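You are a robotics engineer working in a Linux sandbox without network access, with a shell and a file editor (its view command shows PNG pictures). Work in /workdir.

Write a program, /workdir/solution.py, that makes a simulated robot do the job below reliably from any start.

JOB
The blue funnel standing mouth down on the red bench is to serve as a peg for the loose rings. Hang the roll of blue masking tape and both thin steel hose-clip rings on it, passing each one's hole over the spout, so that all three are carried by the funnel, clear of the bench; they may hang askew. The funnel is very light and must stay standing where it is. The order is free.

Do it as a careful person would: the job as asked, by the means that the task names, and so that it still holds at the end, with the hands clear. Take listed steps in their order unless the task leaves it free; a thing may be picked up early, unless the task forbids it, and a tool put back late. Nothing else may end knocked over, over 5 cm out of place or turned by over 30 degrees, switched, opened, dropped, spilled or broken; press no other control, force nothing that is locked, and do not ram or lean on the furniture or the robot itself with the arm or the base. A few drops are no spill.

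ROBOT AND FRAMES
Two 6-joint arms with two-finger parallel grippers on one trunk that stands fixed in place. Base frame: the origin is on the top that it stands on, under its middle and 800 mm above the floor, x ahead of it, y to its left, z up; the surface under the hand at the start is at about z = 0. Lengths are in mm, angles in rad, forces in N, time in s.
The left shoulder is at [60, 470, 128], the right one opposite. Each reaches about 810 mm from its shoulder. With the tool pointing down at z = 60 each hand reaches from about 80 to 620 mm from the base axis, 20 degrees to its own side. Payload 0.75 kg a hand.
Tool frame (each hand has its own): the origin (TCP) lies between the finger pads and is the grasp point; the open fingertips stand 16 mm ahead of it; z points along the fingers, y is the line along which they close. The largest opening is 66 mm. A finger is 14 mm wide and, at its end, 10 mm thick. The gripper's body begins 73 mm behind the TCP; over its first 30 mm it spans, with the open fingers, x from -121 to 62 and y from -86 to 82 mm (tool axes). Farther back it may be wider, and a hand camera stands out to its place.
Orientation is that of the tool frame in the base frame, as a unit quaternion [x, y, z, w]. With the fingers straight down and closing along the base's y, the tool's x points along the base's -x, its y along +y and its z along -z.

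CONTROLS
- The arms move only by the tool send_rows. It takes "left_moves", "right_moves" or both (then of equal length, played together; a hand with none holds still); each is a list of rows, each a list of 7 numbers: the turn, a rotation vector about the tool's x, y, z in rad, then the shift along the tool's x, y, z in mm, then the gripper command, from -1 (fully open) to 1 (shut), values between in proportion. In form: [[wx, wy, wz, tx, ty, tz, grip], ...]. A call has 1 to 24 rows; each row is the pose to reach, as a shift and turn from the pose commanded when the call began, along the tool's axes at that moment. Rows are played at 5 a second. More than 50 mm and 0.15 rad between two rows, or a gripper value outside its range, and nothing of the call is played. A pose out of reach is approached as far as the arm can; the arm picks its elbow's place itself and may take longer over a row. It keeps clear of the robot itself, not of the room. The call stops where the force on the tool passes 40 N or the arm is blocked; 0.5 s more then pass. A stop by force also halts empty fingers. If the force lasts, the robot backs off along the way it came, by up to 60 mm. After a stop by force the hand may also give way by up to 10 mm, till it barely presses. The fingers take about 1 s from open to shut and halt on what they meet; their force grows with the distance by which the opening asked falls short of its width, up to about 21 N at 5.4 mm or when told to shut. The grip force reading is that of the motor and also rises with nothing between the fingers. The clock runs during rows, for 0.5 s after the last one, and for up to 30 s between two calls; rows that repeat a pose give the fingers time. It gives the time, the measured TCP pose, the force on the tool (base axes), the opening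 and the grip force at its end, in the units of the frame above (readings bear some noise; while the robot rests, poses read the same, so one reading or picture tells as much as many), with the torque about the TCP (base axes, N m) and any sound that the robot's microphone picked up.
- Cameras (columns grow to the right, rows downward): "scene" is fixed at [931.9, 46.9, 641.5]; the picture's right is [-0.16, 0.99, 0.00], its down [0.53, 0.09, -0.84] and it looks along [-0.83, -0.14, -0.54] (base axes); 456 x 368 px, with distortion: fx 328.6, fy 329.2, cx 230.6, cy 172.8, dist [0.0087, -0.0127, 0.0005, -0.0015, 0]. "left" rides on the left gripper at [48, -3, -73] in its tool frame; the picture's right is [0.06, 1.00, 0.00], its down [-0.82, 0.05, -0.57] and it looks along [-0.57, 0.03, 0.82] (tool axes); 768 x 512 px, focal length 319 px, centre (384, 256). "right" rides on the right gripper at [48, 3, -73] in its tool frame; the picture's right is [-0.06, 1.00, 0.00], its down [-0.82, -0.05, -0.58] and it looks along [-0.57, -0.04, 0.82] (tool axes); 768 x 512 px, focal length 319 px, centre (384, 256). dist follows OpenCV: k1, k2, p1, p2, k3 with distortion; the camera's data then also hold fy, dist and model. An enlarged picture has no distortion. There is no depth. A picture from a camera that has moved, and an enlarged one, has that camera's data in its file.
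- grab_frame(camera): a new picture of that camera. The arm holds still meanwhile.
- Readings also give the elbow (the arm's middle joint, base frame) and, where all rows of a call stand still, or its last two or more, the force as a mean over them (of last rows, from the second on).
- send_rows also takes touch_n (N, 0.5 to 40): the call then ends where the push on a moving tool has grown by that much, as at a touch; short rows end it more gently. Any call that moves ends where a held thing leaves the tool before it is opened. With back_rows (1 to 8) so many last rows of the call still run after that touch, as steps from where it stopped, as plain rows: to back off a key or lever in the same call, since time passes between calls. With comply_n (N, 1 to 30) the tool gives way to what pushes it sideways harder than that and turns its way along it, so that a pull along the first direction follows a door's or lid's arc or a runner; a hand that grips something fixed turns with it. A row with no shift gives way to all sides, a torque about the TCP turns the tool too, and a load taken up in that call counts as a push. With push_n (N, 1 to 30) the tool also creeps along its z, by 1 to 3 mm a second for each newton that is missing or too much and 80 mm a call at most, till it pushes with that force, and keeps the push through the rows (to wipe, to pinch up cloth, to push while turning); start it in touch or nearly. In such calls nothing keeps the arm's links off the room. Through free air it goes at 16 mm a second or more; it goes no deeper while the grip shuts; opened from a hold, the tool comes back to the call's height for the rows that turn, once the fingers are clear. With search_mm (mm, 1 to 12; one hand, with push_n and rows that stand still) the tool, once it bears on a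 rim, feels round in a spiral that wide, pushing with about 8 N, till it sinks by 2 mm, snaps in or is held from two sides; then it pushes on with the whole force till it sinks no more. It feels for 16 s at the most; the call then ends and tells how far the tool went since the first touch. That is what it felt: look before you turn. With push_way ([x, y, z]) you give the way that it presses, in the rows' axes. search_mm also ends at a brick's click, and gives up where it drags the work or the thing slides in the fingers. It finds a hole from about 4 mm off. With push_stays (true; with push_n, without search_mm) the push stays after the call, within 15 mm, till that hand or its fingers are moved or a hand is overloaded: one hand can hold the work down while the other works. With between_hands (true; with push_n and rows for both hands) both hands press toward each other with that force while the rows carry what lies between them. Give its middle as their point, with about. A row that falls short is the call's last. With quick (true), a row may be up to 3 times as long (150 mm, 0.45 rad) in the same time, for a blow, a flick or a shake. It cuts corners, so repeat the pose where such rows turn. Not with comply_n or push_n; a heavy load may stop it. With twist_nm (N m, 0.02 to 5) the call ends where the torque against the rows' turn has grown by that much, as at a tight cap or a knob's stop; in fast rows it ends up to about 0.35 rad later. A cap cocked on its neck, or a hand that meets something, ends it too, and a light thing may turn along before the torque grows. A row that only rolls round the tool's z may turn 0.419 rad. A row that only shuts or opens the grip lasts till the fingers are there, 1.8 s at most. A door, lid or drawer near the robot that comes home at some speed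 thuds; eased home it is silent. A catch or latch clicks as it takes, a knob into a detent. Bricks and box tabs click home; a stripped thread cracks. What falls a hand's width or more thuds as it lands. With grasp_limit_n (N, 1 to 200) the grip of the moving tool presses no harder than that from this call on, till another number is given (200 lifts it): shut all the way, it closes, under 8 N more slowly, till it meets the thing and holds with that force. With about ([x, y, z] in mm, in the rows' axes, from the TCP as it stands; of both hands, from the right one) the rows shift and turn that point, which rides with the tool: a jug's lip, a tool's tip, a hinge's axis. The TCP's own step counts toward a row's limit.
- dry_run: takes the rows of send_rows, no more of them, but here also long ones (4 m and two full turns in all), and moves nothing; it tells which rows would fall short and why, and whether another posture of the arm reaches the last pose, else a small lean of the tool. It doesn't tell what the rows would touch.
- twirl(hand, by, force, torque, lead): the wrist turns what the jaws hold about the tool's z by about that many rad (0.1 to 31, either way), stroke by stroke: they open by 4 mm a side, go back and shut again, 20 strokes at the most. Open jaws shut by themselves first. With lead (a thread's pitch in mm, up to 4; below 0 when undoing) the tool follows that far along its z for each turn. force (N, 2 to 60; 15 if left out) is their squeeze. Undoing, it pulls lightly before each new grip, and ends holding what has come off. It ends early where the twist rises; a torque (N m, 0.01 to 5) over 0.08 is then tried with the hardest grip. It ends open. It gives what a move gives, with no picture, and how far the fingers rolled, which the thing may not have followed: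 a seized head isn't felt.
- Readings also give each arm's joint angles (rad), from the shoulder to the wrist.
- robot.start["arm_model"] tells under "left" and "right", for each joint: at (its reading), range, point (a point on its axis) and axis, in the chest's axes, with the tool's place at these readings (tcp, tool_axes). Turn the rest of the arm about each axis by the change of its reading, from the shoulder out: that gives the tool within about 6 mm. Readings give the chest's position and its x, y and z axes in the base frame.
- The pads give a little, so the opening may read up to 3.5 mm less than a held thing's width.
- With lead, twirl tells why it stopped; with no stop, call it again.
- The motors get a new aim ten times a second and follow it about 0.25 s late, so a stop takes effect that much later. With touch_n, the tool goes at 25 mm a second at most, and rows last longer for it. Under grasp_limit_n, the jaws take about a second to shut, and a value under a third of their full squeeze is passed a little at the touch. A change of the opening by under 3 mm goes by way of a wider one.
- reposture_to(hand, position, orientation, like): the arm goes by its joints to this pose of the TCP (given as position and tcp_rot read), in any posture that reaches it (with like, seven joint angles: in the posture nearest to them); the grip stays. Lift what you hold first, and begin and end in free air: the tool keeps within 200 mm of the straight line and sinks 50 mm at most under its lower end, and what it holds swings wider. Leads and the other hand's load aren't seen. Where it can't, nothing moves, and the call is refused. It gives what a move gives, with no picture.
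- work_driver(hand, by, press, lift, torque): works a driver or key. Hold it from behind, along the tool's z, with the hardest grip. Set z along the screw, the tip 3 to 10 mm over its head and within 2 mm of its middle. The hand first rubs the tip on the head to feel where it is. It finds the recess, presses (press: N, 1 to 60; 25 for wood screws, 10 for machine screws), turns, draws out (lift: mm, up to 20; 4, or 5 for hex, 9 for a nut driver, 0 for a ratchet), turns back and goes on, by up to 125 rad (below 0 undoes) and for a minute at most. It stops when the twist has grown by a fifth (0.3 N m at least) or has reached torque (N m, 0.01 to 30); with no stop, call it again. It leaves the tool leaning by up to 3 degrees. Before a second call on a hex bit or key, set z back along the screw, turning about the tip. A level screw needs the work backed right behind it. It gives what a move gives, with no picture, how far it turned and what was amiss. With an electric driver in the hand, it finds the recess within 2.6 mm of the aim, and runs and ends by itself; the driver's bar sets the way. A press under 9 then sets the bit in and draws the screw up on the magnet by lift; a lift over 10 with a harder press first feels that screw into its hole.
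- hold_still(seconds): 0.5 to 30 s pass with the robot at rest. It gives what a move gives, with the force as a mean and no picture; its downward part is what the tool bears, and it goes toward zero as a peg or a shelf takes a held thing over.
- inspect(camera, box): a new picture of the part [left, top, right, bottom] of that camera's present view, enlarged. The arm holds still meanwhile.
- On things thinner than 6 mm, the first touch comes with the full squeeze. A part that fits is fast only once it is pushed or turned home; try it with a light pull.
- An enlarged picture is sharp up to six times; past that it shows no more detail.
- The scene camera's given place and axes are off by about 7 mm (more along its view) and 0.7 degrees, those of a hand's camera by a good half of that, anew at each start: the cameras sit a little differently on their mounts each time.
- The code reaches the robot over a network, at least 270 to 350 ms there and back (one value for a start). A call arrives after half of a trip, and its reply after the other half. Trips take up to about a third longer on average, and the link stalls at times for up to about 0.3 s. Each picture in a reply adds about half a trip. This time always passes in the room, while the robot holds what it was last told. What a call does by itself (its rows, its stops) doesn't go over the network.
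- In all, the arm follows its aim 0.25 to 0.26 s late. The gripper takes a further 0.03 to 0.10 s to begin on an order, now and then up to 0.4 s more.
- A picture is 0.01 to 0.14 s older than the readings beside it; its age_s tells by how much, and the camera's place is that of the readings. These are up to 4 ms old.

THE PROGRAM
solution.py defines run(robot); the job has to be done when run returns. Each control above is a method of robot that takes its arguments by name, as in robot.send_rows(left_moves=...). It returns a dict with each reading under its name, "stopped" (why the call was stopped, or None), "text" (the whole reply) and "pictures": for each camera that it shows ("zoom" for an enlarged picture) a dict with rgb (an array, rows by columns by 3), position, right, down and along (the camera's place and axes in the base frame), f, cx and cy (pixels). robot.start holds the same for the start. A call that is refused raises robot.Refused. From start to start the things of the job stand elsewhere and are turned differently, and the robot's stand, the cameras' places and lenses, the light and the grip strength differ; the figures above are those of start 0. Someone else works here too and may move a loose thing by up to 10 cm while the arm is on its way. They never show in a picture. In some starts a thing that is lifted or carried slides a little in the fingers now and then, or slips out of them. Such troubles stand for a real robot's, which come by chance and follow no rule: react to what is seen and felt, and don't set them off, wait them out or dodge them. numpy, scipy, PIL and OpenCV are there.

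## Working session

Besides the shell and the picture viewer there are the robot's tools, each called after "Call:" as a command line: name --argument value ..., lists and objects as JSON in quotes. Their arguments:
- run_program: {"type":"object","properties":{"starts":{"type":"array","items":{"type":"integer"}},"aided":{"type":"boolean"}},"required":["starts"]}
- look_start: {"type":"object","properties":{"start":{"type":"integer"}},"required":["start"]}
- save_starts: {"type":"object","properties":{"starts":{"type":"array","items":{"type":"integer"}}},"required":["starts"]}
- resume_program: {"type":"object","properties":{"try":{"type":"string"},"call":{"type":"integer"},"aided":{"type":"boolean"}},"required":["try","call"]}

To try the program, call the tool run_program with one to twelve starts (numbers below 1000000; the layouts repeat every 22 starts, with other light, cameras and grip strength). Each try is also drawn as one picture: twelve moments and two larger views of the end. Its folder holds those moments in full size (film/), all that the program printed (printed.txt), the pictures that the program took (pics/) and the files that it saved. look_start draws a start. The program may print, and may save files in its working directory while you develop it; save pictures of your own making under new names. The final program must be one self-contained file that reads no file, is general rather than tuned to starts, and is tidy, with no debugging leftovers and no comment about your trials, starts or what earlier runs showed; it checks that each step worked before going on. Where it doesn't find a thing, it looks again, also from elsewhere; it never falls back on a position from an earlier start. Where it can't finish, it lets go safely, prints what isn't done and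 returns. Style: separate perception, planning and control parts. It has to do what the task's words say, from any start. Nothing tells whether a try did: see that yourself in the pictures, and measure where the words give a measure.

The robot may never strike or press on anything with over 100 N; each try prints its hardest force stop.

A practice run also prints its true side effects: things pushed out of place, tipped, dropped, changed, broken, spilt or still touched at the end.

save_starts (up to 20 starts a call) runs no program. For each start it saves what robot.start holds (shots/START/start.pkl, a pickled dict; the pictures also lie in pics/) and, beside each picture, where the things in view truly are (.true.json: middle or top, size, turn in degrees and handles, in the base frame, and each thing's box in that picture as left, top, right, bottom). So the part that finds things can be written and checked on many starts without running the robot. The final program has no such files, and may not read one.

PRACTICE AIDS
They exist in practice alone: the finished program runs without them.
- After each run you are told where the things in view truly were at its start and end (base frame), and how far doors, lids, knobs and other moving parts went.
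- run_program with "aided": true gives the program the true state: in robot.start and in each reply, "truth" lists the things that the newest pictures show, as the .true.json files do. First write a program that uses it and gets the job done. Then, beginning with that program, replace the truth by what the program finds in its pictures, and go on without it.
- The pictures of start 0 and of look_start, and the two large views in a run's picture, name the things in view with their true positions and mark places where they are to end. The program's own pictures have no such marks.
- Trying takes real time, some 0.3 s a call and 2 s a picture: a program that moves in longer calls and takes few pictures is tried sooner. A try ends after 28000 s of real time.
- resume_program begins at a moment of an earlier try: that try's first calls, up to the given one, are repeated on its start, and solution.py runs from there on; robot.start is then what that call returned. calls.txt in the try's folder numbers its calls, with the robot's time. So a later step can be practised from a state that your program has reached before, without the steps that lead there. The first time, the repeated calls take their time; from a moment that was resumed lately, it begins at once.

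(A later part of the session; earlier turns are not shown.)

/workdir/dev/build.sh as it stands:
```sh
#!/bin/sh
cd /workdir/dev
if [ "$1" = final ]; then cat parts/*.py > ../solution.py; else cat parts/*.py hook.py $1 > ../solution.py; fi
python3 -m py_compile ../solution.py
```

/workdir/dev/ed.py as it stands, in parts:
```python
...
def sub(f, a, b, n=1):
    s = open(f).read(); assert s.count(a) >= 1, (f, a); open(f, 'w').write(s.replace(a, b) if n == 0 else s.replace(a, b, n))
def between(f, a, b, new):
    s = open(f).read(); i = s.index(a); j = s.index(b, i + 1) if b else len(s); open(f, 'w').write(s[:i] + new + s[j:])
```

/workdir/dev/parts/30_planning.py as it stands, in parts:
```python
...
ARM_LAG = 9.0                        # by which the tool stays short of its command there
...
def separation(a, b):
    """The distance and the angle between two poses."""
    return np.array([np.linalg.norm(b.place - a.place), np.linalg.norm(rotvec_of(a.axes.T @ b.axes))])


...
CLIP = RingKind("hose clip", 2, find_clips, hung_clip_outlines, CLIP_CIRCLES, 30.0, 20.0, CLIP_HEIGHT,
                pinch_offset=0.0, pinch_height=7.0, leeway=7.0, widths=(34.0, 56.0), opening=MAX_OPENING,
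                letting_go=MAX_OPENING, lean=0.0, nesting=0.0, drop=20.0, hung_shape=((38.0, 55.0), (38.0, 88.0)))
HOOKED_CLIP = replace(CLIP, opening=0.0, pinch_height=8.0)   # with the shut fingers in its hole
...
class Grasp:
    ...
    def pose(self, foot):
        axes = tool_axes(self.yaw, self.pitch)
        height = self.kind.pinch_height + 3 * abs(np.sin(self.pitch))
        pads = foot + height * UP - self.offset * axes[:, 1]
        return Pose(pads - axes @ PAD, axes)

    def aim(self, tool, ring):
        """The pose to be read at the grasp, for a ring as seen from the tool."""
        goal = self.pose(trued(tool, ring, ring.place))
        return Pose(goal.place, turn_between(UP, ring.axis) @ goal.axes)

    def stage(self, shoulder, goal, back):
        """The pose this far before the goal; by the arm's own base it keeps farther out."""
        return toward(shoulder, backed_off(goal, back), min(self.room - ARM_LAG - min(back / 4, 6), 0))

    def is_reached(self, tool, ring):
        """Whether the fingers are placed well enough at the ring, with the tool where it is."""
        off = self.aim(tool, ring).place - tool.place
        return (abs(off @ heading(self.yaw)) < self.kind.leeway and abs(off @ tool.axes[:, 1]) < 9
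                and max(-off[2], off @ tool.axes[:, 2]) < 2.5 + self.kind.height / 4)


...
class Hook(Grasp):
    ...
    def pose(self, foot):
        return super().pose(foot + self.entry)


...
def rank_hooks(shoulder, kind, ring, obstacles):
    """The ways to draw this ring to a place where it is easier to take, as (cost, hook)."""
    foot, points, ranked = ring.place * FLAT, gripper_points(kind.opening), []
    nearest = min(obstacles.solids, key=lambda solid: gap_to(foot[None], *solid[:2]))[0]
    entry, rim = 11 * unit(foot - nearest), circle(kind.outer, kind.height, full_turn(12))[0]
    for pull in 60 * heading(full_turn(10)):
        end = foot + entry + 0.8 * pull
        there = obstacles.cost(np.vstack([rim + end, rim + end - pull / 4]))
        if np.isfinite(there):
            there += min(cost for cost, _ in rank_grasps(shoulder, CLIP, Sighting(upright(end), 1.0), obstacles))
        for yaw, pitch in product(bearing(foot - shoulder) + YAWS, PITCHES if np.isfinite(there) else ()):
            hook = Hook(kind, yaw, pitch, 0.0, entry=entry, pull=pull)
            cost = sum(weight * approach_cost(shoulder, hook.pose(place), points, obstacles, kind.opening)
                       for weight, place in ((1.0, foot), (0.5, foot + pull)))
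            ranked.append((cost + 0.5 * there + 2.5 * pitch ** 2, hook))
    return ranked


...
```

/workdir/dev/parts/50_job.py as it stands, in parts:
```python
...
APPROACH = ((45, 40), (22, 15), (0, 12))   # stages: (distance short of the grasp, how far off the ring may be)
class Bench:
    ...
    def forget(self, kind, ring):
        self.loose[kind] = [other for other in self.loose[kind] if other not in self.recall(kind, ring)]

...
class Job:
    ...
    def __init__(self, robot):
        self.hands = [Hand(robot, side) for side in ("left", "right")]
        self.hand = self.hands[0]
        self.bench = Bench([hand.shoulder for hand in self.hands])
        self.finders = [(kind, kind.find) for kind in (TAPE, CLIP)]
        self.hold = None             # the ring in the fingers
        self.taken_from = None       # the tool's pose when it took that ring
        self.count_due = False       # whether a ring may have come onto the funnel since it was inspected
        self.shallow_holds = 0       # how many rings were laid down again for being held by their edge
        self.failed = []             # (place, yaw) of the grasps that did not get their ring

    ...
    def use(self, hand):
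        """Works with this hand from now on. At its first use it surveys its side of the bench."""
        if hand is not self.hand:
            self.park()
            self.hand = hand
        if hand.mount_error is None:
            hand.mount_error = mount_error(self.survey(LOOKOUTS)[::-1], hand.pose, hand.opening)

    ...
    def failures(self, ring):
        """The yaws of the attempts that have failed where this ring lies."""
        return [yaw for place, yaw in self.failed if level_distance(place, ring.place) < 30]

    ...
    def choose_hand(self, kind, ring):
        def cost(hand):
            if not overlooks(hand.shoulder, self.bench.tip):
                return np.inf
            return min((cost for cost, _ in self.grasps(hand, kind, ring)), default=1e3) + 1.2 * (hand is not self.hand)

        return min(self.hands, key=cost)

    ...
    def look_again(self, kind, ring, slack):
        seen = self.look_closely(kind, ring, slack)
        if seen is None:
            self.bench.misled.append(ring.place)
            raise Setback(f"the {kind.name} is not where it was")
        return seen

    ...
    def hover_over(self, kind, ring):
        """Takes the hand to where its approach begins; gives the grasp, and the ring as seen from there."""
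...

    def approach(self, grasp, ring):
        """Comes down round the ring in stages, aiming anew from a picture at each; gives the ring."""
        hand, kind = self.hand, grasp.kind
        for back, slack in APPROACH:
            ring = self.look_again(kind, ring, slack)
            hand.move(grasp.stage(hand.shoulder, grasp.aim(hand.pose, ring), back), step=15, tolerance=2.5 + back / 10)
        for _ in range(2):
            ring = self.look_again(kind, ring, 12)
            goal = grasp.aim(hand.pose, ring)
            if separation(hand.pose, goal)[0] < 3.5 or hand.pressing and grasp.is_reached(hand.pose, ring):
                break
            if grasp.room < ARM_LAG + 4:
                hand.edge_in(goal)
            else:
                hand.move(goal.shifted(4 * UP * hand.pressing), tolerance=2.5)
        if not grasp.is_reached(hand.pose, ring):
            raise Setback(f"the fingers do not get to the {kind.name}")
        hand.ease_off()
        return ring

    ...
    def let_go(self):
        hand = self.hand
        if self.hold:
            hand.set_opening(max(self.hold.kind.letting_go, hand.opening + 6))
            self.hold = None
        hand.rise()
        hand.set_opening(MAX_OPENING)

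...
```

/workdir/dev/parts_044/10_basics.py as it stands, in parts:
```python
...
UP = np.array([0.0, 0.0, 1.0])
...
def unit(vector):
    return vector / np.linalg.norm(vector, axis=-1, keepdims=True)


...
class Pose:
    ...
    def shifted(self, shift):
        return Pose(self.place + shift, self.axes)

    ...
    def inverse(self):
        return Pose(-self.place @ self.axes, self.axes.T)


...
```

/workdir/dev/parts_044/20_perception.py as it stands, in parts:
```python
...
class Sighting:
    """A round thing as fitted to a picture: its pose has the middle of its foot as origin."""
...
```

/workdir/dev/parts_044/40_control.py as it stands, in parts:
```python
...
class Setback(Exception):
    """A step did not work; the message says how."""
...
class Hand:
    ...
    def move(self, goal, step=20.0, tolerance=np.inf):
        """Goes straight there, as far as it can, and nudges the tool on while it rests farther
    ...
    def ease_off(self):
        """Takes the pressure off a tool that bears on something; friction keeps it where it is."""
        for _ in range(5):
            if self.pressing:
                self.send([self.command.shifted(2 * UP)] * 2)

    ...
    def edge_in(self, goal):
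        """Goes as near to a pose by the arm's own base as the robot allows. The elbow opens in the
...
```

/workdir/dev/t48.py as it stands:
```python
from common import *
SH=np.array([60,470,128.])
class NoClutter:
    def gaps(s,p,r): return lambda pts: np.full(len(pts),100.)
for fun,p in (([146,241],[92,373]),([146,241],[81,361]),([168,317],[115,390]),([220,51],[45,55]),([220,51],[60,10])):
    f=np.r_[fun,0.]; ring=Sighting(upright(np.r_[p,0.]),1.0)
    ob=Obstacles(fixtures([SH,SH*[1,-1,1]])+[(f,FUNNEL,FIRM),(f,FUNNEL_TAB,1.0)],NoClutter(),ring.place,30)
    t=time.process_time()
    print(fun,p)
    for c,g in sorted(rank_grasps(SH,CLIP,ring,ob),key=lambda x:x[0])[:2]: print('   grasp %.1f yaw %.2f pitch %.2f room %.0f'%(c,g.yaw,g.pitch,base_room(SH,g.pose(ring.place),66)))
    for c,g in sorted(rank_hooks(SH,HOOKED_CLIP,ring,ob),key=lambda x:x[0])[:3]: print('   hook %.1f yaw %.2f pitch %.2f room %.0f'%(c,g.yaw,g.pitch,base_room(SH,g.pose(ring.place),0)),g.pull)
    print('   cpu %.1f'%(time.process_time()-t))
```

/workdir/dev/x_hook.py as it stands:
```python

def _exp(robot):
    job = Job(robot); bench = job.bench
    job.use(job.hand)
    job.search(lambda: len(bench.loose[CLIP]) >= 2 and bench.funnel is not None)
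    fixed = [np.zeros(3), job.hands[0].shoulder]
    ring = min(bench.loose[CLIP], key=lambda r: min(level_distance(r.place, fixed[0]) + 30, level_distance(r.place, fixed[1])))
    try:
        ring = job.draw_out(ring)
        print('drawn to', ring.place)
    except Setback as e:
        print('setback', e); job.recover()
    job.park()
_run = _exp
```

```bash
cd /workdir; ls runs | tail -8; for s in 16 10; do echo == $s; sed -n '/> draw_out/,$p' runs/047_start$s/log.txt | cut -c1-170 | grep -v 'err \[' | head -60; done
```

```text
045_start96
045_start97
045_start98
045_start99
046_start3
047_start10
047_start16
047_start21
== 16
> draw_out 
  #13 rows l n=20 d=[ 302.7  220.9 -156.9] t=73.9 p=[324.7 385.6 302. ] w=66.1 F=[12. -4.  6.] 
> survey 
  #14 rows r n=10 d=[127.2  53.6 -36.9] t=76.8 p=[ 274.3 -415.9  239.3] w=66.0 F=[12.  1.  2.] 
  #15 look 6 
  #16 rows r n=12 d=[ 33.4 131.8  29.9] t=84.1 p=[ 197.1 -298.7  228.8] w=66.0 F=[7. 7. 4.] 
  #17 look 7 
  #18 rows r n=10 d=[ 25.1 116.9  14.3] t=92.0 p=[  85.  -251.2  228.8] w=66.0 F=[-0. -6. -5.] 
  #19 look 8 
     fit clip s=0.30 at [278.5 -67.4  -8.3] tilt [-0.6  7.4] | in tool [-295.2 -167.7  110.4] [21.1  0.9]
     fit clip s=0.30 at [ 297.8 -365.3   21.5] tilt [ 3.7 -9.7] | in tool [ -24.  -222.1  226.4] [35.2 -5.3]
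  #20 look 9 zoom
  #21 look 10 zoom
  #22 rows r n=9 d=[-50.6 -31.6 -73.5] t=105.4 p=[ 123.7 -178.3  269.8] w=66.0 F=[ -3. -10.  -6.] 
  #23 look 11 
     fit funnel s=0.79 at [190.6  51.8  -8.4] tilt [1.  0.3] | in tool [-265.4  -14.5  254.1] [ 5.2 -1.3]
     fit clip s=0.89 at [75.7 20.4  2.7] tilt [ 1.9 -2.1] | in tool [-209.7   91.2  247.8] [ 7.3 -2.7]
     fit clip s=0.50 at [360.4  71.5  26.8] tilt [-1.7 -2.4] | in tool [-316.8 -176.6  214.8] [8.4 0.8]
     fit clip s=0.33 at [ 301.5 -165.2   -0.1] tilt [0.2 0.1] | in tool [ -76.8 -168.7  265.6] [ 5.6 -0.5]
  #24 look 12 zoom
  #25 look 13 zoom
  #26 rows r n=17 d=[-60.8 -76.1  -5.6] t=116.5 p=[ 212.3 -133.2  269.3] w=66.0 F=[-4. -5. -2.] 
  #27 look 14 
     fit funnel s=0.62 at [195.4  57.8  -5.8] tilt [ 1.3 -0.7] | in tool [-68.3 187.4 270.3] [ 4.9 -1. ]
     fit clip s=0.60 at [81.5 30.   0.3] tilt [ 1.7 -4.9] | in tool [ 48.7 194.1 276.4] [ 5.7 -5.1]
     fit clip s=0.34 at [287.7 -58.7   4.9] tilt [-1.8 11.1] | in tool [-121.1   49.   253.9] [ 4.3 11.2]
     fit clip s=0.30 at [ 302.3 -165.7    2.6] tilt [-0.2  3.8] | in tool [-104.   -57.6  257.9] [5.  3.8]
     fit clip s=0.31 at [382.5  95.   18.1] tilt [-3.8 -7.2] | in tool [-254.6  168.3  226.9] [11.6 -5.7]
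  #28 look 15 zoom
  #29 look 16 zoom
  #30 look 17 zoom
  #31 rows r n=16 d=[-43.1 122.2  36.2] t=129.0 p=[215.4  -5.2 228.6] w=66.0 F=[ -6. -15.  -6.] 
  #32 look 18 
     fit funnel s=0.79 at [199.   49.6  -6.2] tilt [ 0.7 -1.1] | in tool [ 11.   37.5 238.5] [-13.  -2.]
     fit tape s=0.74 at [217.4 245.4  -5.1] tilt [-0.1 -1.5] | in tool [-175.4   81.9  282.9] [-12.3  -1.3]
     fit clip s=0.34 at [408.8 389.7  -2.6] tilt [-8.4  2.2] | in tool [-367.   -54.1  330.1] [-13.1   7.8]
     fit clip s=0.38 at [395.2 101.2  -6.1] tilt [ 2.6 -3.6] | in tool [ -96.  -132.4  267.9] [-11.2  -4.6]
  #33 look 19 zoom
  #34 look 20 zoom
< survey  cpu 34.9
> look_with_funnel hose clip 
  #35 rows r n=7 d=[ 7.4 69.5 29.1] t=138.6 p=[149.5  19.3 197.9] w=66.0 F=[ -3. -21.  -8.] 
  #36 look 21 
     fit spout at [210.3  54.3 105.7] | in tool [-45.6 -52.4  92.8]
  #37 look 22 zoom
     fit clip s=0.96 at [88.4 22.3  1.6] tilt [ 2.3 -2.8] | in tool [  7.7  62.1 196.6] [ 2.5 -3. ]
< look_with_funnel  cpu 3.0
  #38 rows r n=3 d=[0. 0. 0.] t=144.8 p=[149.4  19.3 197.3] w=0.0 F=[ -2. -10.  -3.] 
> choose_grasp hose clip 
< choose_grasp yaw -0.30 pitch -0.15 off 0 room 16 [ 18.5 -57.1   0. ] cpu 15.3
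  #40 rows r n=24 d=[25.8 44.3  9.5] t=166.2 p=[103.2   4.8 176.1] w=0.0 F=[ 3. 18.  4.] 
  #41 rows r n=4 d=[-11.6  -0.1  66.6] t=167.9 p=[104.1   2.9 124.9] w=0.0 F=[1. 2. 5.] 
  #42 look 23 
  #43 look 24 zoom
     fit clip s=0.90 at [90.6 21.2  1. ] tilt [ 3.  -1.2] | in tool [ -0.4  14.5 125.1] [ 5.3 -0.8]
> choose_grasp hose clip 
< choose_grasp yaw -0.31 pitch -0.15 off 0 room 16 [ 18.5 -57.1   0. ] cpu 15.0
  #45 rows r n=2 d=[-5.2 10.3 -5.1] t=186.9 p=[110.6   8.3 124.7] w=0.0 F=[ -4. -14.  -1.] 
  #46 look 25 zoom
     fit clip s=0.90 at [91.  21.2  1.4] tilt [ 4.2 -1. ] | in tool [ -3.2   5.9 125.9] [7.4 0.8]
== 10
> draw_out 
  #15 rows l n=3 d=[0. 0. 0.] t=60.2 p=[216.1   3.1 228.7] w=0.0 F=[ 0. -0.  1.] 
> choose_grasp hose clip 
  #16 dry left hand would fall short: row 16, 17, 18, 19, 20, 21 (row 16: the arm would meet the robot's body; short by 4.0 mm and 0.0 rad; 
< choose_grasp yaw -0.14 pitch -0.30 off 0 room 4 [18.5 57.1  0. ] cpu 6.8
  #17 rows l n=24 d=[436.5 138.9  -2.5] t=73.0 p=[216.  447.2 125. ] w=0.0 F=[-1. -2.  6.] 
  #18 look 8 
  #19 look 9 zoom
     fit clip s=0.72 at [158.7 451.9   2.6] tilt [ 2.2 -1.4] | in tool [ 19.9  -1.2 133. ] [14.1 -1.9]
> choose_grasp hose clip 
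  #20 dry left hand would fall short: row 19, 20, 21 (row 19: the arm would meet the robot's body; short by 4.0 mm and 0.0 rad; no clear pos
< choose_grasp yaw -0.20 pitch -0.42 off 0 room 10 [-18.5 -57.1   0. ] cpu 2.9
  #21 rows l n=4 d=[-23.5 -12.2  -2.4] t=80.3 p=[234.6 432.3 117. ] w=0.0 F=[-9.  3. -3.] 
  #22 look 10 zoom
     fit clip s=0.70 at [159.5 451.8   3.7] tilt [ 2.3 -0.8] | in tool [ 19.    2.8 136.1] [23.2  0.6]
  #23 rows l n=8 d=[ 2.7  2.5 69.6] t=85.1 p=[206.3 441.   59.5] w=0.0 F=[ 1. -2.  6.] 
  #24 look 11 zoom
     fit clip s=0.70 at [159.3 450.7   3.1] tilt [ 1.  -0.7] | in tool [17.9 -0.4 71.7] [24.2  0. ]
  #25 rows l n=4 d=[ 4.6 -1.1 20.5] t=89.3 p=[191.4 443.9  40.3] w=0.0 F=[11. -1. -2.] 
  #26 look 12 zoom
     fit clip s=0.57 at [159.1 449.9   2.6] tilt [ 0.9 -0.2] | in tool [13.4 -0.7 48. ] [23.4  0.2]
  #27 rows l n=4 d=[ 5.1 -1.1 25.5] t=92.3 p=[180.8 444.5  24.7] w=0.0 F=[ 9. -3. 27.] 
      truth hose clip [ 20. 204.   6.] t0 [154. 447.   7.] t3
  #28 look 13 zoom
     fit clip s=0.61 at [158.6 449.5   2.4] tilt [ 2.8 -1.8] | in tool [11.4  0.5 29.5] [20.4 -1.2]
     is_reached off -3.4 -0.0 -5.3
  #30 rows l n=2 d=[ 0.6 -1.  -5.3] t=95.9 p=[179.8 444.7  25.4] w=0.0 F=[11. -2.  0.] 
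      truth hose clip [ 20. 204.   6.] t0 [154. 447.   6.] t0
  #32 rows l n=3 d=[-2.7 -0.1  2.9] t=97.7 p=[182.5 443.8  24.6] w=0.0 F=[-4.  2. 17.] 
      truth hose clip [ 20. 204.   6.] t0 [156. 446.  12.] t15
      truth hose clip [ 20. 204.   6.] t0 [156. 446.  13.] t17
  #33 look 14 zoom
     fit clip s=0.69 at [160.7 449.4   7.5] tilt [-4.9 -6.8] | in tool [12.6  1.  25.3] [27.8 -6.5]
     is_reached off -5.5 -0.9 2.3
     is_reached off -5.5 -0.9 2.3
  #34 rows l n=2 d=[ 0.9  0.  -1.8] t=101.7 p=[182.1 443.7  24.6] w=0.0 F=[-0. -2.  7.] 
      truth hose clip [ 20. 204.   6.] t0 [156. 446.  15.] t23
  #35 rows l n=17 d=[ -0.6 -61.1  -1. ] t=106.0 p=[166.1 387.9  23.7] w=0.0 F=[-6.  8.  9.] 
      truth hose clip [ 20. 204.   6.] t0 [139. 394.  17.] t29
> let_go
  #36 rows l n=13 d=[  0.9   1.7 -95.4] t=109.5 p=[204.3 377.4 104.5] w=0.0 F=[-0. -1. -9.] 
      truth hose clip [ 20. 204.   6.] t0 [136. 393.   6.] t0
  #37 rows l n=9 d=[ 42.    2.3 -86.1] t=112.2 p=[205.1 378.1 199.6] w=0.0 F=[-0. -1. -7.] 
  #38 rows l n=3 d=[0. 0. 0.] t=115.3 p=[205.1 378.4 199.6] w=65.5 F=[1. 0. 0.] 
< let_go  cpu 0.1
  #39 look 15 zoom
     fit clip s=0.79 at [142.5 399.1   3.2] tilt [ 2.  -1.5] | in tool [-26.5   2.9 205.5] [22.8  0.3]
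< draw_out  cpu 29.1
PRINT drawn to [142.5 399.1   3.2]
  #40 rows l n=9 d=[ -67.6   36.  -139.7] t=120.7 p=[325.6 387.2 302.5] w=65.5 F=[-9.  2. -8.] 
END t 120.7 mount [-4.6 -3.5  4.7]
```

```bash
cd /workdir/dev; cat parts/20_perception.py
```

```text
# =============================================================================
# Perception
# =============================================================================

# Edges of a finger as its own hand's camera sees them: (x, y beyond the pad, z) in the tool frame.
FINGER_OUTLINE = np.array([[17.3, 22.0, -30.0], [8.3, 0.9, 16.0], [8.3, 0.0, 16.0],
                           [-1.7, 0.0, 16.0], [-26.5, 7.0, -52.0]])


class View:
    """A picture, its camera, and the colour channels that the things stand out in."""

    def __init__(self, picture):
        axes = [unit(np.asarray(picture[name], float)) for name in ("right", "down", "along")]
        self.camera = Pose(np.asarray(picture["position"], float), np.column_stack(axes))
        self.focal = np.array([picture["f"], picture.get("fy", picture["f"])], float)
        self.middle = np.array([picture["cx"], picture["cy"]], float) - 0.5
        self.size = np.array(picture["rgb"].shape[1::-1])
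        self.colours = rgb = picture["rgb"].astype(np.float32)
        red, green, blue = cv2.split(rgb)
        self.channels = {"blue": (blue - red) / (blue + red + 30),
                         "red": (red - green) / (red + green + 20),
                         "paint": (red - green) / 100,
                         "light": np.log(green + 15),
                         "pale": np.log((rgb.min(2) + 15) / (rgb.max(2) + 15)),
                         "free": np.ones_like(green)}

    def project(self, points):
        local = self.camera.to_local(points)
        return local[..., :2] / np.maximum(local[..., 2:], 1e-3) * self.focal + self.middle

    def scale_at(self, point):
        """Pixels per mm at this point."""
        return self.focal[0] / max(self.camera.to_local(point)[2], 1.0)

    def sample(self, channel, pixels):
        """Values at a 2-D array of pixels; NaN outside the picture and behind the fingers."""
        columns, rows = np.moveaxis(np.clip(pixels, -1e4, 1e4).astype(np.float32), -1, 0)
        values, free = (cv2.remap(self.channels[name], columns, rows, cv2.INTER_LINEAR)
                        for name in (channel, "free"))
        return np.where(free > 0.99, values, np.nan)

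    def finger_wedges(self, tool, opening):
        """The corners of the part of the picture that each finger covers."""
        reach = 20.0 * self.focal[0]
        return [np.vstack([corners[1:4], corners[1] + reach * unit(corners[0] - corners[1]),
                           corners[3] + reach * unit(corners[4] - corners[3])])
                for corners in (self.project(finger_outline(tool, opening, side)) for side in (-1, 1))]

    def mask_fingers(self, tool, opening):
        """Marks what the fingers cover as unseen."""
        for wedge in self.finger_wedges(tool, opening):
            hull = cv2.convexHull(wedge.round().astype(np.int32))
            cv2.fillConvexPoly(self.channels["free"], hull, 0.0)
            cv2.polylines(self.channels["free"], [hull], True, 0.0, int(self.focal[0] / 45) + 1)

    def hide_line(self, points, width):
        """Marks a closed line of this width (mm) as unseen."""
        cv2.polylines(self.channels["free"], [self.project(points).round().astype(np.int32)], True, 0.0,
                      int(width * self.scale_at(points[0])) + 1)

    def bench_point(self):
        """Where the part of the picture that no finger covers meets the bench."""
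        ray = self.camera.axes @ [0.0, -0.3, 1.0]
        return self.camera.place - ray * self.camera.place[2] / min(ray[2], -0.3)

    def box_around(self, point, half_width):
        """The part of the picture, in its own proportions, that holds this much round a point."""
        half = np.minimum(half_width * self.scale_at(point) * self.size / self.size[1], self.size / 2)
        middle = np.clip(self.project(point), half, self.size - half)
        return [int(v) for v in (*(middle - half), *(middle + half))]


def ring_facets(view, ring, radii, height):
    """The corners, in the picture, of short pieces of a ring."""
    corners = [circle(radius, level, full_turn(36))[0] for radius, level in product(radii, (0.0, height))]
    corners = view.project(ring.to_base(corners)).swapaxes(0, 1)
    return np.hstack([corners, np.roll(corners, 1, 0)])


def distance_from(view, shapes):
    """Per pixel, how many pixels away the nearest of these convex shapes is."""
    clear = np.ones(view.size[::-1], np.uint8)
    for shape in shapes:
        cv2.fillConvexPoly(clear, cv2.convexHull(shape.round().astype(np.int32)), 0)
    return cv2.distanceTransform(clear, cv2.DIST_L2, 5)


def finger_outline(tool, opening, side):
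    return tool.to_base((FINGER_OUTLINE + [0, opening / 2, 0]) * [1, side, 1])


@dataclass(eq=False)
class Sighting:
    """A round thing as fitted to a picture: its pose has the middle of its foot as origin."""
    pose: Pose
    support: float                   # share of its outline that the picture confirms
    housing: np.ndarray = None       # clips: the way from the middle to the screw housing

    @property
    def place(self):
        return self.pose.place

    @property
    def axis(self):
        return self.pose.axes[:, 2]

    @property
    def tilted(self):
        """Whether it leans more than the hand's own error can make it seem to."""
        return angle_between(self.axis, UP) > 0.25


# ---- finding things on the bench --------------------------------------------

def plane_grid(middle, half_width, step):
    offsets = np.arange(-half_width, half_width + step / 2, step)
    x, y = np.meshgrid(middle[0] + offsets, middle[1] + offsets)
    return np.dstack([x, y, np.zeros_like(x)])


def annulus_mean(values, inner, outer):
    """Mean of the known values over an annulus round each cell, and the share that is known."""
    span = np.arange(-int(outer), int(outer) + 1)
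    radius = np.hypot(*np.meshgrid(span, span))
    kernel = ((radius >= inner) & (radius <= outer)).astype(np.float32)
    known, total = (cv2.filter2D(image.astype(np.float32), -1, kernel / kernel.sum(),
                                 borderType=cv2.BORDER_CONSTANT)
                    for image in (np.isfinite(values), np.nan_to_num(values)))
    return total / np.maximum(known, 0.05), known


def peaks(score, grid, least, apart, count):
    """The places of the highest scores, no two closer than apart."""
    score, found = score.copy(), []
    while len(found) < count and score.max() >= least:
        place = grid[np.unravel_index(score.argmax(), score.shape)]
        found.append(place)
        score[np.linalg.norm(grid - place, axis=-1) < apart] = -np.inf
    return found


# Annuli (inner radius, outer radius, height) that are blue (+) or not blue (-), with weights.
TAPE_PATTERN = ((43, 54, 25, 1.0), (0, 34, 25, -0.7), (62, 70, 25, -0.3))
FUNNEL_PATTERN = ((40, 54, 6, 0.5), (0, 30, 36, 0.5), (64, 76, 3, -0.8))


def blue_candidates(view, pattern, middle, half_width, step=2.5):
    grid = plane_grid(middle, half_width + 80, step)
    score = np.zeros(grid.shape[:2])
    for inner, outer, height, weight in pattern:
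        blue = np.clip(view.sample("blue", view.project(grid + height * UP)) / 0.12 - 0.3, 0, 1)
        mean, known = annulus_mean(blue, inner / step, outer / step)
        score += np.where(known > 0.35, weight * mean, -1.0)
    return peaks(score, grid, 0.45, 50, 4)


def moved(image, shift):
    """The image as sampled this many cells (x, y) away from each cell."""
    return np.roll(image, -np.round(shift[1::-1]).astype(int), (0, 1))


def clip_candidates(view, middle, half_width):
    """Places at the height of middle where a thin light or pale line runs round a clip-sized circle."""
    step = float(np.clip(1 / view.scale_at(middle), 0.35, 0.7))
    grid = plane_grid(middle, half_width + 25, step) + middle[2] * UP
    pixels = view.project(grid + CLIP_HEIGHT * UP)
    images = [cv2.GaussianBlur(view.sample(name, pixels), (0, 0), 0.7) for name in ("light", "pale")]
    gap = max(1.1, 1.5 / view.scale_at(middle)) / step
    score = np.zeros_like(images[0])
    ways = heading(np.arange(16) * np.pi / 16)
    for way in ways:
        ridge = np.fmax(*(image - np.maximum(moved(image, gap * way), moved(image, -gap * way))
                          for image in images))
        ridge = np.minimum(np.fmax(ridge / 0.25 - 0.1, 0), 1)
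        ridge = cv2.dilate(ridge, np.ones((int(1.5 / step) // 2 * 2 + 1,) * 2, np.uint8))
        score += moved(ridge, CLIP_RADIUS / step * way) + moved(ridge, -CLIP_RADIUS / step * way)
    return peaks(score / (2 * len(ways)), grid, 0.17, 15, 5)


# ---- fitting outlines -------------------------------------------------------

@dataclass
class Outline:
    """Points of a model's outline with their tangents, and how the outline shows."""
    points: np.ndarray
    tangents: np.ndarray
    rises: dict                      # per channel, the least change going outward; signed
    ridge: bool = False              # a thin line rather than a step


def circle(radius, height, angles):
    return radius * heading(angles) + height * UP, heading(angles + np.pi / 2)


def silhouette(profile, eye, spacing=3.0):
    """Points and tangents of a round solid's outline as seen from eye, in the solid's frame."""
    rim = [(0.0, profile[0][1]), *profile, (0.0, profile[-1][1])]
    distance, toward = np.hypot(eye[0], eye[1]) + 1e-6, bearing(eye)

    def faces_eye(a, b, angles):
        return ((b[1] - a[1]) * (distance * np.cos(angles - toward) - a[0])
                > (b[0] - a[0]) * (eye[2] - a[1]))

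    pieces = []
    for below, corner, above in zip(rim, rim[1:], rim[2:]):
        angles = np.linspace(0, 2 * np.pi, max(16, int(2 * np.pi * corner[0] / spacing)), endpoint=False)
        angles = angles[faces_eye(below, corner, angles) != faces_eye(corner, above, angles)]
        pieces.append(circle(*corner, angles))
    for (r0, z0), (r1, z1) in zip(profile, profile[1:]):
        cosine = (r0 + (r1 - r0) / (z1 - z0) * (eye[2] - z0)) / distance
        for sign in (-1, 1) if abs(cosine) < 1 else ():
            way = heading(toward + sign * np.arccos(cosine))
            foot, top = r0 * way + z0 * UP, r1 * way + z1 * UP
            shares = np.linspace(0, 1, int(np.linalg.norm(top - foot) / spacing) + 2)[1:-1, None]
            pieces.append((foot + shares * (top - foot), np.tile(unit(top - foot), (len(shares), 1))))
    return [np.vstack(part) for part in zip(*pieces)]


def full_turn(count):
    return np.linspace(0, 2 * np.pi, count, endpoint=False)


def funnel_silhouette(eye):
    """The part of the funnel's outline that does not have the funnel itself behind it."""
    points, tangents = silhouette(FUNNEL, eye, spacing=1.5)
    rim_radius, rim_height = FUNNEL[1]
    behind = eye + (points - eye) * (eye[2] - rim_height) / (eye[2] - points[:, 2:])
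    clear = (np.hypot(behind[:, 0], behind[:, 1]) > rim_radius - 0.1) | (points[:, 2] <= rim_height)
    return points[clear], tangents[clear]


def bore_outline(eye):
    """The edge of the spout's bore; seen aslant, its far side is lit and has no clear edge."""
    angles = full_turn(40)
    if angle_between(eye - SPOUT_TOP * UP, UP) > 0.2:
        angles = angles[np.cos(angles - bearing(eye)) > -0.35]
    return Outline(*circle(SPOUT_BORE, SPOUT_TOP, angles), {"light": 0.15})


def funnel_outlines(eye):
    points, tangents = funnel_silhouette(eye)
    return [Outline(points[::2], tangents[::2], {"blue": -0.15}), bore_outline(eye)]


def spout_outlines(eye):
    points, tangents = funnel_silhouette(eye)
    upper = points[:, 2] > SPOUT_TOP - 15
    return [bore_outline(eye), Outline(points[upper], tangents[upper], {"blue": -0.15})]


def tape_outlines(eye):
    return [Outline(*silhouette(((TAPE_OUTER, 0.0), (TAPE_OUTER, TAPE_HEIGHT)), eye), {"blue": -0.15}),
            Outline(*circle(TAPE_CORE, TAPE_HEIGHT, full_turn(90)), {"blue": 0.06})]


def clip_outlines(eye):
    return [Outline(*circle(CLIP_RADIUS, CLIP_HEIGHT, full_turn(90)), {"pale": 0.06, "light": 0.15}, ridge=True)]


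def hung_clip_outlines(eye):
    """Against the blue funnel only the band's top edge is pale; its sides mirror the blue."""
    return [Outline(*circle(CLIP_RADIUS, CLIP_HEIGHT, full_turn(90)), {"pale": 0.12}, ridge=True)]


def edge_response(profiles, rise, ridge=False, gap=4):
    """How much each position along each profile looks like an edge or a line; 1 is just enough."""
    before, after = (np.pad(part, pad, constant_values=np.nan) for part, pad in
                     ((profiles[:, :-gap], ((0, 0), (gap, 0))), (profiles[:, gap:], ((0, 0), (0, gap)))))
    return (profiles - np.maximum(before, after) if ridge else after - before) / rise


def best_offsets(response, offsets):
    """Per row: the offset in the middle of the strongest response near zero, and that response."""
    response = np.nan_to_num(response, nan=-1.0)
    nearness = 1 - 0.4 * (offsets / offsets[-1]) ** 2
    best = (response * nearness).argmax(1)
    strength = response[np.arange(len(best)), best]
    weights = np.clip(response - 0.6 * strength[:, None], 0, None)
    weights *= np.abs(np.arange(len(offsets)) - best[:, None]) <= 6
    return (weights @ offsets) / np.maximum(weights.sum(1), 1e-6), strength


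def match_outlines(view, pose, outlines, reach):
    """Searches reach mm to either side of the outlines; gives the model points, the normals
    and the pixels of what was found, and how many points were looked for in all."""
    matches, total = [], 0
    for outline in (outline for outline in outlines if len(outline.points)):
        points = pose.to_base(outline.points)
        scale = view.scale_at(points.mean(0))
        pixels = view.project(points)
        along = unit(view.project(pose.to_base(outline.points + 0.1 * outline.tangents)) - pixels)
        normals = along[:, ::-1] * [1, -1]
        inward = view.project(pose.to_base(outline.points * UP)) - pixels
        normals *= -np.sign((normals * inward).sum(1))[:, None]
        width = max(1.5, (0.9 if outline.ridge else 0.4) * scale)
        steps = int(4 * reach * scale / width) + 5
        offsets = np.arange(-steps, steps + 1) * width / 4
        probes = pixels[:, None] + offsets[:, None] * normals[:, None]
        lanes = [probes + side * width / 2 * along[:, None] for side in (-1, 0, 1)]
        responses = [edge_response(np.mean([view.sample(name, lane) for lane in lanes], 0), rise, outline.ridge)
                     for name, rise in outline.rises.items()]
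        shift, strength = best_offsets(np.max(responses, 0), offsets)
        found = strength > 1
        matches.append((outline.points[found], normals[found], (pixels + shift[:, None] * normals)[found]))
        total += len(points)
    return (*(np.vstack(part) for part in zip(*matches)), total)


def fit_outlines(view, outlines_from, guess, reaches, spread, tilt_spread, tolerance=0.35):
    """Fits a round model to the picture. The guess is trusted to within spread (mm, along its
    axes) and tilt_spread; each pass searches the next of reaches to either side of the outline."""
    pivot = outlines_from(guess.to_local(view.camera.place))[0].points.mean(0) * UP
    scale = view.scale_at(guess.to_base(pivot))
    tolerance = max(tolerance * scale, 0.6)
    prior = np.r_[np.broadcast_to(spread, 3), tilt_spread, tilt_spread]

    def posed(change):
        rotation = turn([change[3], change[4], 0.0])
        return guess @ Pose(change[:3] + pivot - rotation @ pivot, rotation)

    def misfit(change):
        return ((view.project(posed(change).to_base(points)) - targets) * normals).sum(1)

    def residuals(change, width):
        error = misfit(change) / width
        return np.r_[np.sign(error) * np.sqrt(np.log1p(error ** 2)), change / prior]

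    change = np.zeros(5)
    for reach in reaches:
        pose = posed(change)
        outlines = outlines_from(pose.to_local(view.camera.place))
        points, normals, targets, total = match_outlines(view, pose, outlines, reach)
        if len(points) < 8:
            return Sighting(pose, 0.0)
        width = max(tolerance / 2, reach * scale / 6)
        change = least_squares(residuals, change, args=(width,), x_scale=[1, 1, 1, 0.02, 0.02], max_nfev=25).x
    return Sighting(posed(change), float((np.abs(misfit(change)) < tolerance).sum() / total))


# ---- matching circles to edges of any colour --------------------------------

TAPE_CIRCLES = ((TAPE_OUTER, TAPE_HEIGHT), (TAPE_CORE, TAPE_HEIGHT), (TAPE_INNER, TAPE_HEIGHT), (TAPE_INNER, 0.0))
CLIP_CIRCLES = tuple(product((CLIP_RADIUS - 0.4, CLIP_RADIUS + 0.4), (CLIP_HEIGHT, 0.0)))


def edge_field(view, scale):
    """Per pixel, a vector at twice the angle that the edge there faces; it is longest on clear edges."""
    image = cv2.GaussianBlur(np.log(view.colours + 15), (0, 0), max(0.2 * scale, 0.6))
    slopes = (cv2.Sobel(image, -1, 1, 0) + 1j * cv2.Sobel(image, -1, 0, 1)) * scale / 8
    size = (np.abs(slopes) ** 2).sum(2)
    field = (slopes ** 2).sum(2) / (cv2.GaussianBlur(size, (0, 0), 0.8 * scale) + size + 0.08 ** 2)
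    return np.dstack([field.real, field.imag]) * view.channels["free"][..., None]


def posed_rings(frame, states):
    """Places and axes for states (x, y, z, swing, roll): turned about the frame's y and x, then shifted."""
    axes = frame.axes @ Rotation.from_euler("YX", states[:, 3:]).as_matrix()
    return frame.place + (axes @ states[:, :3, None])[..., 0], axes


def state_of(frame, ring):
    swing, roll, _ = Rotation.from_matrix(frame.axes.T @ ring.axes).as_euler("YXZ")
    return np.r_[frame.to_local(ring.place) @ turn([0, swing, 0]) @ turn([roll, 0, 0]), swing, roll]


def edge_scores(view, field, places, axes, circles):
    """For each of many poses of a ring, how well its circles run along edges."""
    points, tangents = (np.vstack(part) for part in zip(*(circle(*each, full_turn(36)) for each in circles)))
    here, ahead = (view.project(places[:, None] + local @ axes.swapaxes(1, 2))
                   for local in (points, points + tangents))
    facing = cv2.remap(field, here.astype(np.float32), None, cv2.INTER_LINEAR) @ [1, 1j]
    return -(facing * (unit(ahead - here) @ [1, -1j]) ** 2).real.mean(1)


def fit_circles(view, circles, frame, states, penalty, coarse=False):
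    """The ring whose circles lie best on edges, less the penalty of its state; it is sought from
    the given states on, within their bounds."""
    scale, bounds = view.scale_at(frame.place), (states.min(0), states.max(0))
    edges = edge_field(view, scale)
    steps = np.array(list(product((-1, 0, 1), repeat=5))) * [0.8, 1.2, 1.2, 0.05, 0.05]
    for blur, stride in ((1.5, 2.0), (1.1, 1.5)) * coarse + ((0.8, 1.0), (0.6, 0.5), (0.4, 0.3), (0.2, 0.0)):
        field = cv2.GaussianBlur(edges, (0, 0), blur * scale)
        scores = edge_scores(view, field, *posed_rings(frame, states), circles) - penalty(states)
        best = states[np.argsort(-scores)[:25]]
        states = np.unique(np.clip(np.vstack(best[:, None] + stride * steps), *bounds).round(3), axis=0)
    places, axes = posed_rings(frame, best)
    return Sighting(Pose(places[0], axes[0]), scores.max())


# ---- the hand's own camera --------------------------------------------------

def mount_error(views, tool, opening):
    """How far a hand's camera sits from its given place (tool frame), from pictures of the
    open fingers over different parts of the bench; zero if the fingers do not stand out."""
    view = views[0]
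    paint = np.max([other.channels["paint"] for other in views], 0)
    view.channels["fingers"] = np.clip(paint, 0.1, 0.7)
    points, tangents = [], []
    for side in (-1, 1):
        corners = finger_outline(tool, opening, side)
        for start, end, share, count in ((1, 0, 0.45, 20), (2, 3, 0.9, 10), (3, 4, 0.4, 20)):
            run = corners[end] - corners[start]
            points.append(corners[start] + np.linspace(0.08, share, count)[:, None] * run)
            tangents.append(np.tile(unit(run) * side * (1 if start > end else -1), (count, 1)))
    points, tangents = np.vstack(points), np.vstack(tangents)

    def misfit(shift):
        return ((view.project(points - shift) - targets) * normals).sum(1)

    shift = np.zeros(3)
    for reach in (35, 12, 5):
        pixels = view.project(points - shift)
        normals = unit(view.project(points - shift + 0.1 * tangents) - pixels)[:, ::-1] * [1, -1]
        offsets = np.arange(-reach, reach + 0.1, 0.5)
        probes = (pixels[:, None] + offsets[:, None] * normals[:, None]).astype(np.float32)
        profiles = cv2.remap(view.channels["fingers"], probes[..., 0], probes[..., 1], cv2.INTER_LINEAR)
        moves, strength = best_offsets(edge_response(profiles, 0.15), offsets)
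        targets = pixels + moves[:, None] * normals
        shift = least_squares(lambda s: misfit(s) * (strength > 1), shift, loss="cauchy", f_scale=reach / 6).x
    agreed = (np.abs(misfit(shift)) < 1.5) & (strength > 1)
    return shift @ tool.axes if agreed.mean() > 0.7 else np.zeros(3)
```

```bash
cd /workdir/dev; ./build.sh final; python3 t48.py; sed -n '/look 25 zoom/,$p' ../runs/047_start16/log.txt | cut -c1-150 | grep -v 'err \[' | head -24
```

```text
[146, 241] [92, 373]
   grasp 20.9 yaw -1.55 pitch -0.42 room -9
   grasp inf yaw -3.35 pitch 0.00 room -63
   hook 11.3 yaw -1.70 pitch -0.30 room -6 [-48.54 -35.27   0.  ]
   hook 12.0 yaw -1.70 pitch -0.42 room -0 [-48.54 -35.27   0.  ]
   hook 14.1 yaw -2.30 pitch -0.68 room -6 [-48.54 -35.27   0.  ]
   cpu 10.8
[146, 241] [81, 361]
   grasp 4.8 yaw -1.53 pitch -0.42 room 5
   grasp 6.6 yaw -1.53 pitch -0.30 room -1
   hook 3.4 yaw -1.53 pitch -0.30 room 8 [-48.54 -35.27   0.  ]
   hook 3.8 yaw -2.28 pitch -0.68 room 7 [-48.54 -35.27   0.  ]
   hook 4.6 yaw -1.53 pitch -0.30 room 8 [-60.   0.   0.]
   cpu 10.7
[168, 317] [115, 390]
   grasp inf yaw -3.07 pitch 0.00 room -68
   grasp inf yaw -3.07 pitch -0.15 room -74
   cpu 0.4
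[220, 51] [45, 55]
   grasp 9.4 yaw 0.49 pitch -0.30 room 239
   grasp 9.7 yaw 0.49 pitch -0.42 room 236
   hook 0.7 yaw 0.49 pitch -0.30 room 252 [18.54 57.06  0.  ]
   hook 0.8 yaw 0.49 pitch -0.30 room 252 [-18.54  57.06   0.  ]
   hook 0.8 yaw 0.34 pitch -0.30 room 254 [18.54 57.06  0.  ]
   cpu 22.3
[220, 51] [60, 10]
   grasp 15.4 yaw -0.07 pitch -0.30 room 290
   grasp 25.8 yaw -0.07 pitch -0.42 room 291
   hook 11.4 yaw -0.37 pitch -0.30 room 320 [48.54 35.27  0.  ]
   hook 11.9 yaw -0.07 pitch -0.30 room 314 [ 48.54 -35.27   0.  ]
   hook 12.0 yaw -2.02 pitch 0.55 room 295 [18.54 57.06  0.  ]
   cpu 18.0
  #46 look 25 zoom
     fit clip s=0.90 at [91.  21.2  1.4] tilt [ 4.2 -1. ] | in tool [ -3.2   5.9 125.9] [7.4 0.8]
  #47 rows r n=8 d=[-4.9 -4.  69. ] t=190.3 p=[103.6  11.3  60.2] w=0.0 F=[-0.  2.  5.] 
  #48 look 26 zoom
     fit clip s=0.58 at [93.5 19.9  0.2] tilt [ 2.2 -1.5] | in tool [-1.6  5.5 61.4] [10.1 -1.2]
  #49 rows r n=4 d=[-0.3 -2.4 24.4] t=193.4 p=[97.  10.5 35.8] w=0.0 F=[1. 3. 6.] 
  #50 rows r n=2 d=[  8.9   6.8 -18. ] t=194.6 p=[94.2 12.4 36.9] w=0.0 F=[ 0. -3. -5.] 
  #51 look 27 zoom
     fit clip s=0.38 at [94.1 18.9  0.4] tilt [-0.2 -0.8] | in tool [-5.4  5.4 36.9] [10.8 -0.1]
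  #52 rows r n=3 d=[-7.3 -9.1 39.2] t=197.0 p=[90.4 11.9 15.1] w=0.0 F=[0. 2. 5.] 
  #53 rows r n=2 d=[  7.5   6.4 -18. ] t=198.3 p=[88.  13.4 16.6] w=0.0 F=[-2. -5. -5.] 
  #54 rows r n=2 d=[ 1.3  0.7 -2.5] t=199.6 p=[86.5 14.3 17.5] w=0.0 F=[ 1.  8. -4.] 
  #55 look 28 zoom
PRINT setback the hose clip is not where it was
> let_go
  #56 rows r n=13 d=[ -2.2   0.5 -90.5] t=203.7 p=[100.6   9.5 103.1] w=0.0 F=[-1.  0. -8.] 
      truth hose clip [91. 19.  6.] t0 [112. 271.   6.] t0
  #57 rows r n=9 d=[ 11.    0.8 -95.9] t=206.4 p=[102.9   9.3 201.7] w=0.0 F=[ 0. -1. -7.] 
  #58 rows r n=3 d=[0. 0. 0.] t=208.6 p=[102.9   8.8 204.2] w=65.5 F=[-1.  0. -6.] 
< let_go  cpu 0.1
  #59 rows r n=22 d=[-308.3 -309.1 -147.7] t=214.0 p=[ 322.5 -389.4  306.1] w=65.5 F=[10.  4.  6.] 
END t 214.0 mount [-2.3 -4.5 -5.5]
```

```bash
cd /workdir/dev; cat > /tmp/e.py <<'EOF'
from ed import *
between(J, '    def approach(self, grasp, ring):', '        hand = self.hand\n        held = hand.pose.inverse()', '''    def approach(self, kind, ring):
        """Brings the better hand down to the ring in stages, aiming anew from a picture at each;
        gives the grasp and the ring."""
        self.use(self.choose_hand(kind, ring))
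        hand = self.hand
        grasp, ring = self.hover_over(kind, ring)
        self.failed.append((ring.place, grasp.yaw))
        for back, slack in APPROACH:
            ring = self.look_again(kind, ring, slack)
            hand.move(grasp.stage(hand.shoulder, grasp.aim(hand.pose, ring), back), step=15, tolerance=2.5 + back / 10)
        return grasp, ring

    def settle(self, grasp, ring):
        """Sets the open fingers right for closing on the ring; gives the ring."""
        hand, kind = self.hand, grasp.kind
        for _ in range(2):
            ring = self.look_again(kind, ring, 12)
            goal = grasp.aim(hand.pose, ring)
            if separation(hand.pose, goal)[0] < 3.5 or hand.pressing and grasp.is_reached(hand.pose, ring):
                break
            if grasp.room < ARM_LAG + 4:
                hand.edge_in(goal)
            else:
                hand.move(goal.shifted(4 * UP * hand.pressing), tolerance=2.5)
        if not grasp.is_reached(hand.pose, ring):
            raise Setback(f"the fingers do not get to the {kind.name}")
        hand.ease_off()
        return ring

    def draw_out(self, clip):
        """Draws a clip into the open, with the shut fingers in its hole; gives it as it then lies."""
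        hook, clip = self.approach(HOOKED_CLIP, clip)
        self.hand.ease_off()
        self.hand.move(self.hand.pose.shifted(hook.pull - 2 * UP), step=6)
        self.let_go()
        return self.look_again(CLIP, Sighting(clip.pose.shifted(hook.pull), clip.support), 45)

    def pick(self, kind, ring):
        """Takes the ring off the bench, and checks how it is held. After each two failures at
        one place, a clip is first drawn away from there."""
        self.bench.forget(kind, ring)
        if kind is CLIP and len(self.failures(ring)) % 3 == 2:
            ring = self.draw_out(ring)
        grasp, ring = self.approach(kind, ring)
        ring = self.settle(grasp, ring)
''')
sub(L, 'entry, rim = 11 * unit(foot - nearest)', 'entry, rim = 6 * unit(foot - nearest)')
sub(L, 'end = foot + entry + 0.8 * pull', 'end = foot + entry + 0.85 * pull')
sub(L, 'ranked.append((cost + 0.5 * there + 2.5 * pitch ** 2, hook))', 'ranked.append((cost + there + 2.5 * pitch ** 2, hook))')
EOF
cat ed.py; PYTHONPATH=. python3 /tmp/e.py; sed -n '/def pick/,/def tip_over/p' parts/50_job.py; ./build.sh final; python3 t48.py | grep -v cpu
```

```text
B, P, F, L, C, J = ['/workdir/dev/parts/%s.py' % n for n in ('10_basics', '20_perception', '25_finding', '30_planning', '40_control', '50_job')]
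def sub(f, a, b, n=1):
    s = open(f).read(); assert s.count(a) >= 1, (f, a); open(f, 'w').write(s.replace(a, b) if n == 0 else s.replace(a, b, n))
def between(f, a, b, new):
    s = open(f).read(); i = s.index(a); j = s.index(b, i + 1) if b else len(s); open(f, 'w').write(s[:i] + new + s[j:])
    def pick(self, kind, ring):
        """Takes the ring off the bench, and checks how it is held. After each two failures at
        one place, a clip is first drawn away from there."""
        self.bench.forget(kind, ring)
        if kind is CLIP and len(self.failures(ring)) % 3 == 2:
            ring = self.draw_out(ring)
        grasp, ring = self.approach(kind, ring)
        ring = self.settle(grasp, ring)
        hand = self.hand
        held = hand.pose.inverse() @ ring.pose
        self.taken_from = hand.pose
        self.hold = Hold(kind, held.shifted([0.0, grasp.offset - held.place[1], 0.0]))
        hand.set_opening(kind.widths[0] - 4)
        hand.move(toward(hand.shoulder, backed_off(hand.pose, 35), min(grasp.room - 15, 0)), step=10)
        self.check_hold()
        self.failed.pop()
        if self.hold.bite < 3 and self.shallow_holds < 2:
            self.shallow_holds += 1
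            raise Setback(f"the {kind.name} is held only by its edge")

    def tip_over(self, clip):
[146, 241] [92, 373]
   grasp 20.9 yaw -1.55 pitch -0.42 room -9
   grasp inf yaw -3.35 pitch 0.00 room -63
   hook 13.1 yaw -1.70 pitch -0.42 room -5 [-48.54 -35.27   0.  ]
   hook 15.7 yaw -1.70 pitch -0.30 room -11 [-48.54 -35.27   0.  ]
   hook 16.2 yaw -1.55 pitch -0.30 room -8 [-48.54 -35.27   0.  ]
[146, 241] [81, 361]
   grasp 4.8 yaw -1.53 pitch -0.42 room 5
   grasp 6.6 yaw -1.53 pitch -0.30 room -1
   hook 5.9 yaw -1.53 pitch -0.30 room 3 [-48.54 -35.27   0.  ]
   hook 6.2 yaw -1.53 pitch -0.42 room 9 [-48.54 -35.27   0.  ]
   hook 6.5 yaw -2.28 pitch -0.68 room 2 [-48.54 -35.27   0.  ]
[168, 317] [115, 390]
   grasp inf yaw -3.07 pitch 0.00 room -68
   grasp inf yaw -3.07 pitch -0.15 room -74
   hook inf yaw -3.07 pitch 0.00 room -43 [48.54 35.27  0.  ]
   hook inf yaw -3.07 pitch -0.15 room -47 [48.54 35.27  0.  ]
   hook inf yaw -3.07 pitch 0.18 room -37 [48.54 35.27  0.  ]
[220, 51] [45, 55]
   grasp 9.4 yaw 0.49 pitch -0.30 room 239
   grasp 9.7 yaw 0.49 pitch -0.42 room 236
   hook 2.1 yaw 0.49 pitch -0.30 room 256 [18.54 57.06  0.  ]
   hook 2.2 yaw 0.49 pitch -0.42 room 253 [18.54 57.06  0.  ]
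   hook 2.5 yaw 0.49 pitch -0.30 room 256 [-18.54  57.06   0.  ]
[220, 51] [60, 10]
   grasp 15.4 yaw -0.07 pitch -0.30 room 290
   grasp 25.8 yaw -0.07 pitch -0.42 room 291
   hook 15.3 yaw -0.37 pitch -0.30 room 321 [48.54 35.27  0.  ]
   hook 16.1 yaw -0.07 pitch -0.30 room 314 [ 48.54 -35.27   0.  ]
   hook 17.2 yaw -0.07 pitch -0.30 room 314 [60.  0.  0.]
```

```bash
cd /workdir/dev; ./build.sh x_hook.py
```

```text
(no output)
```

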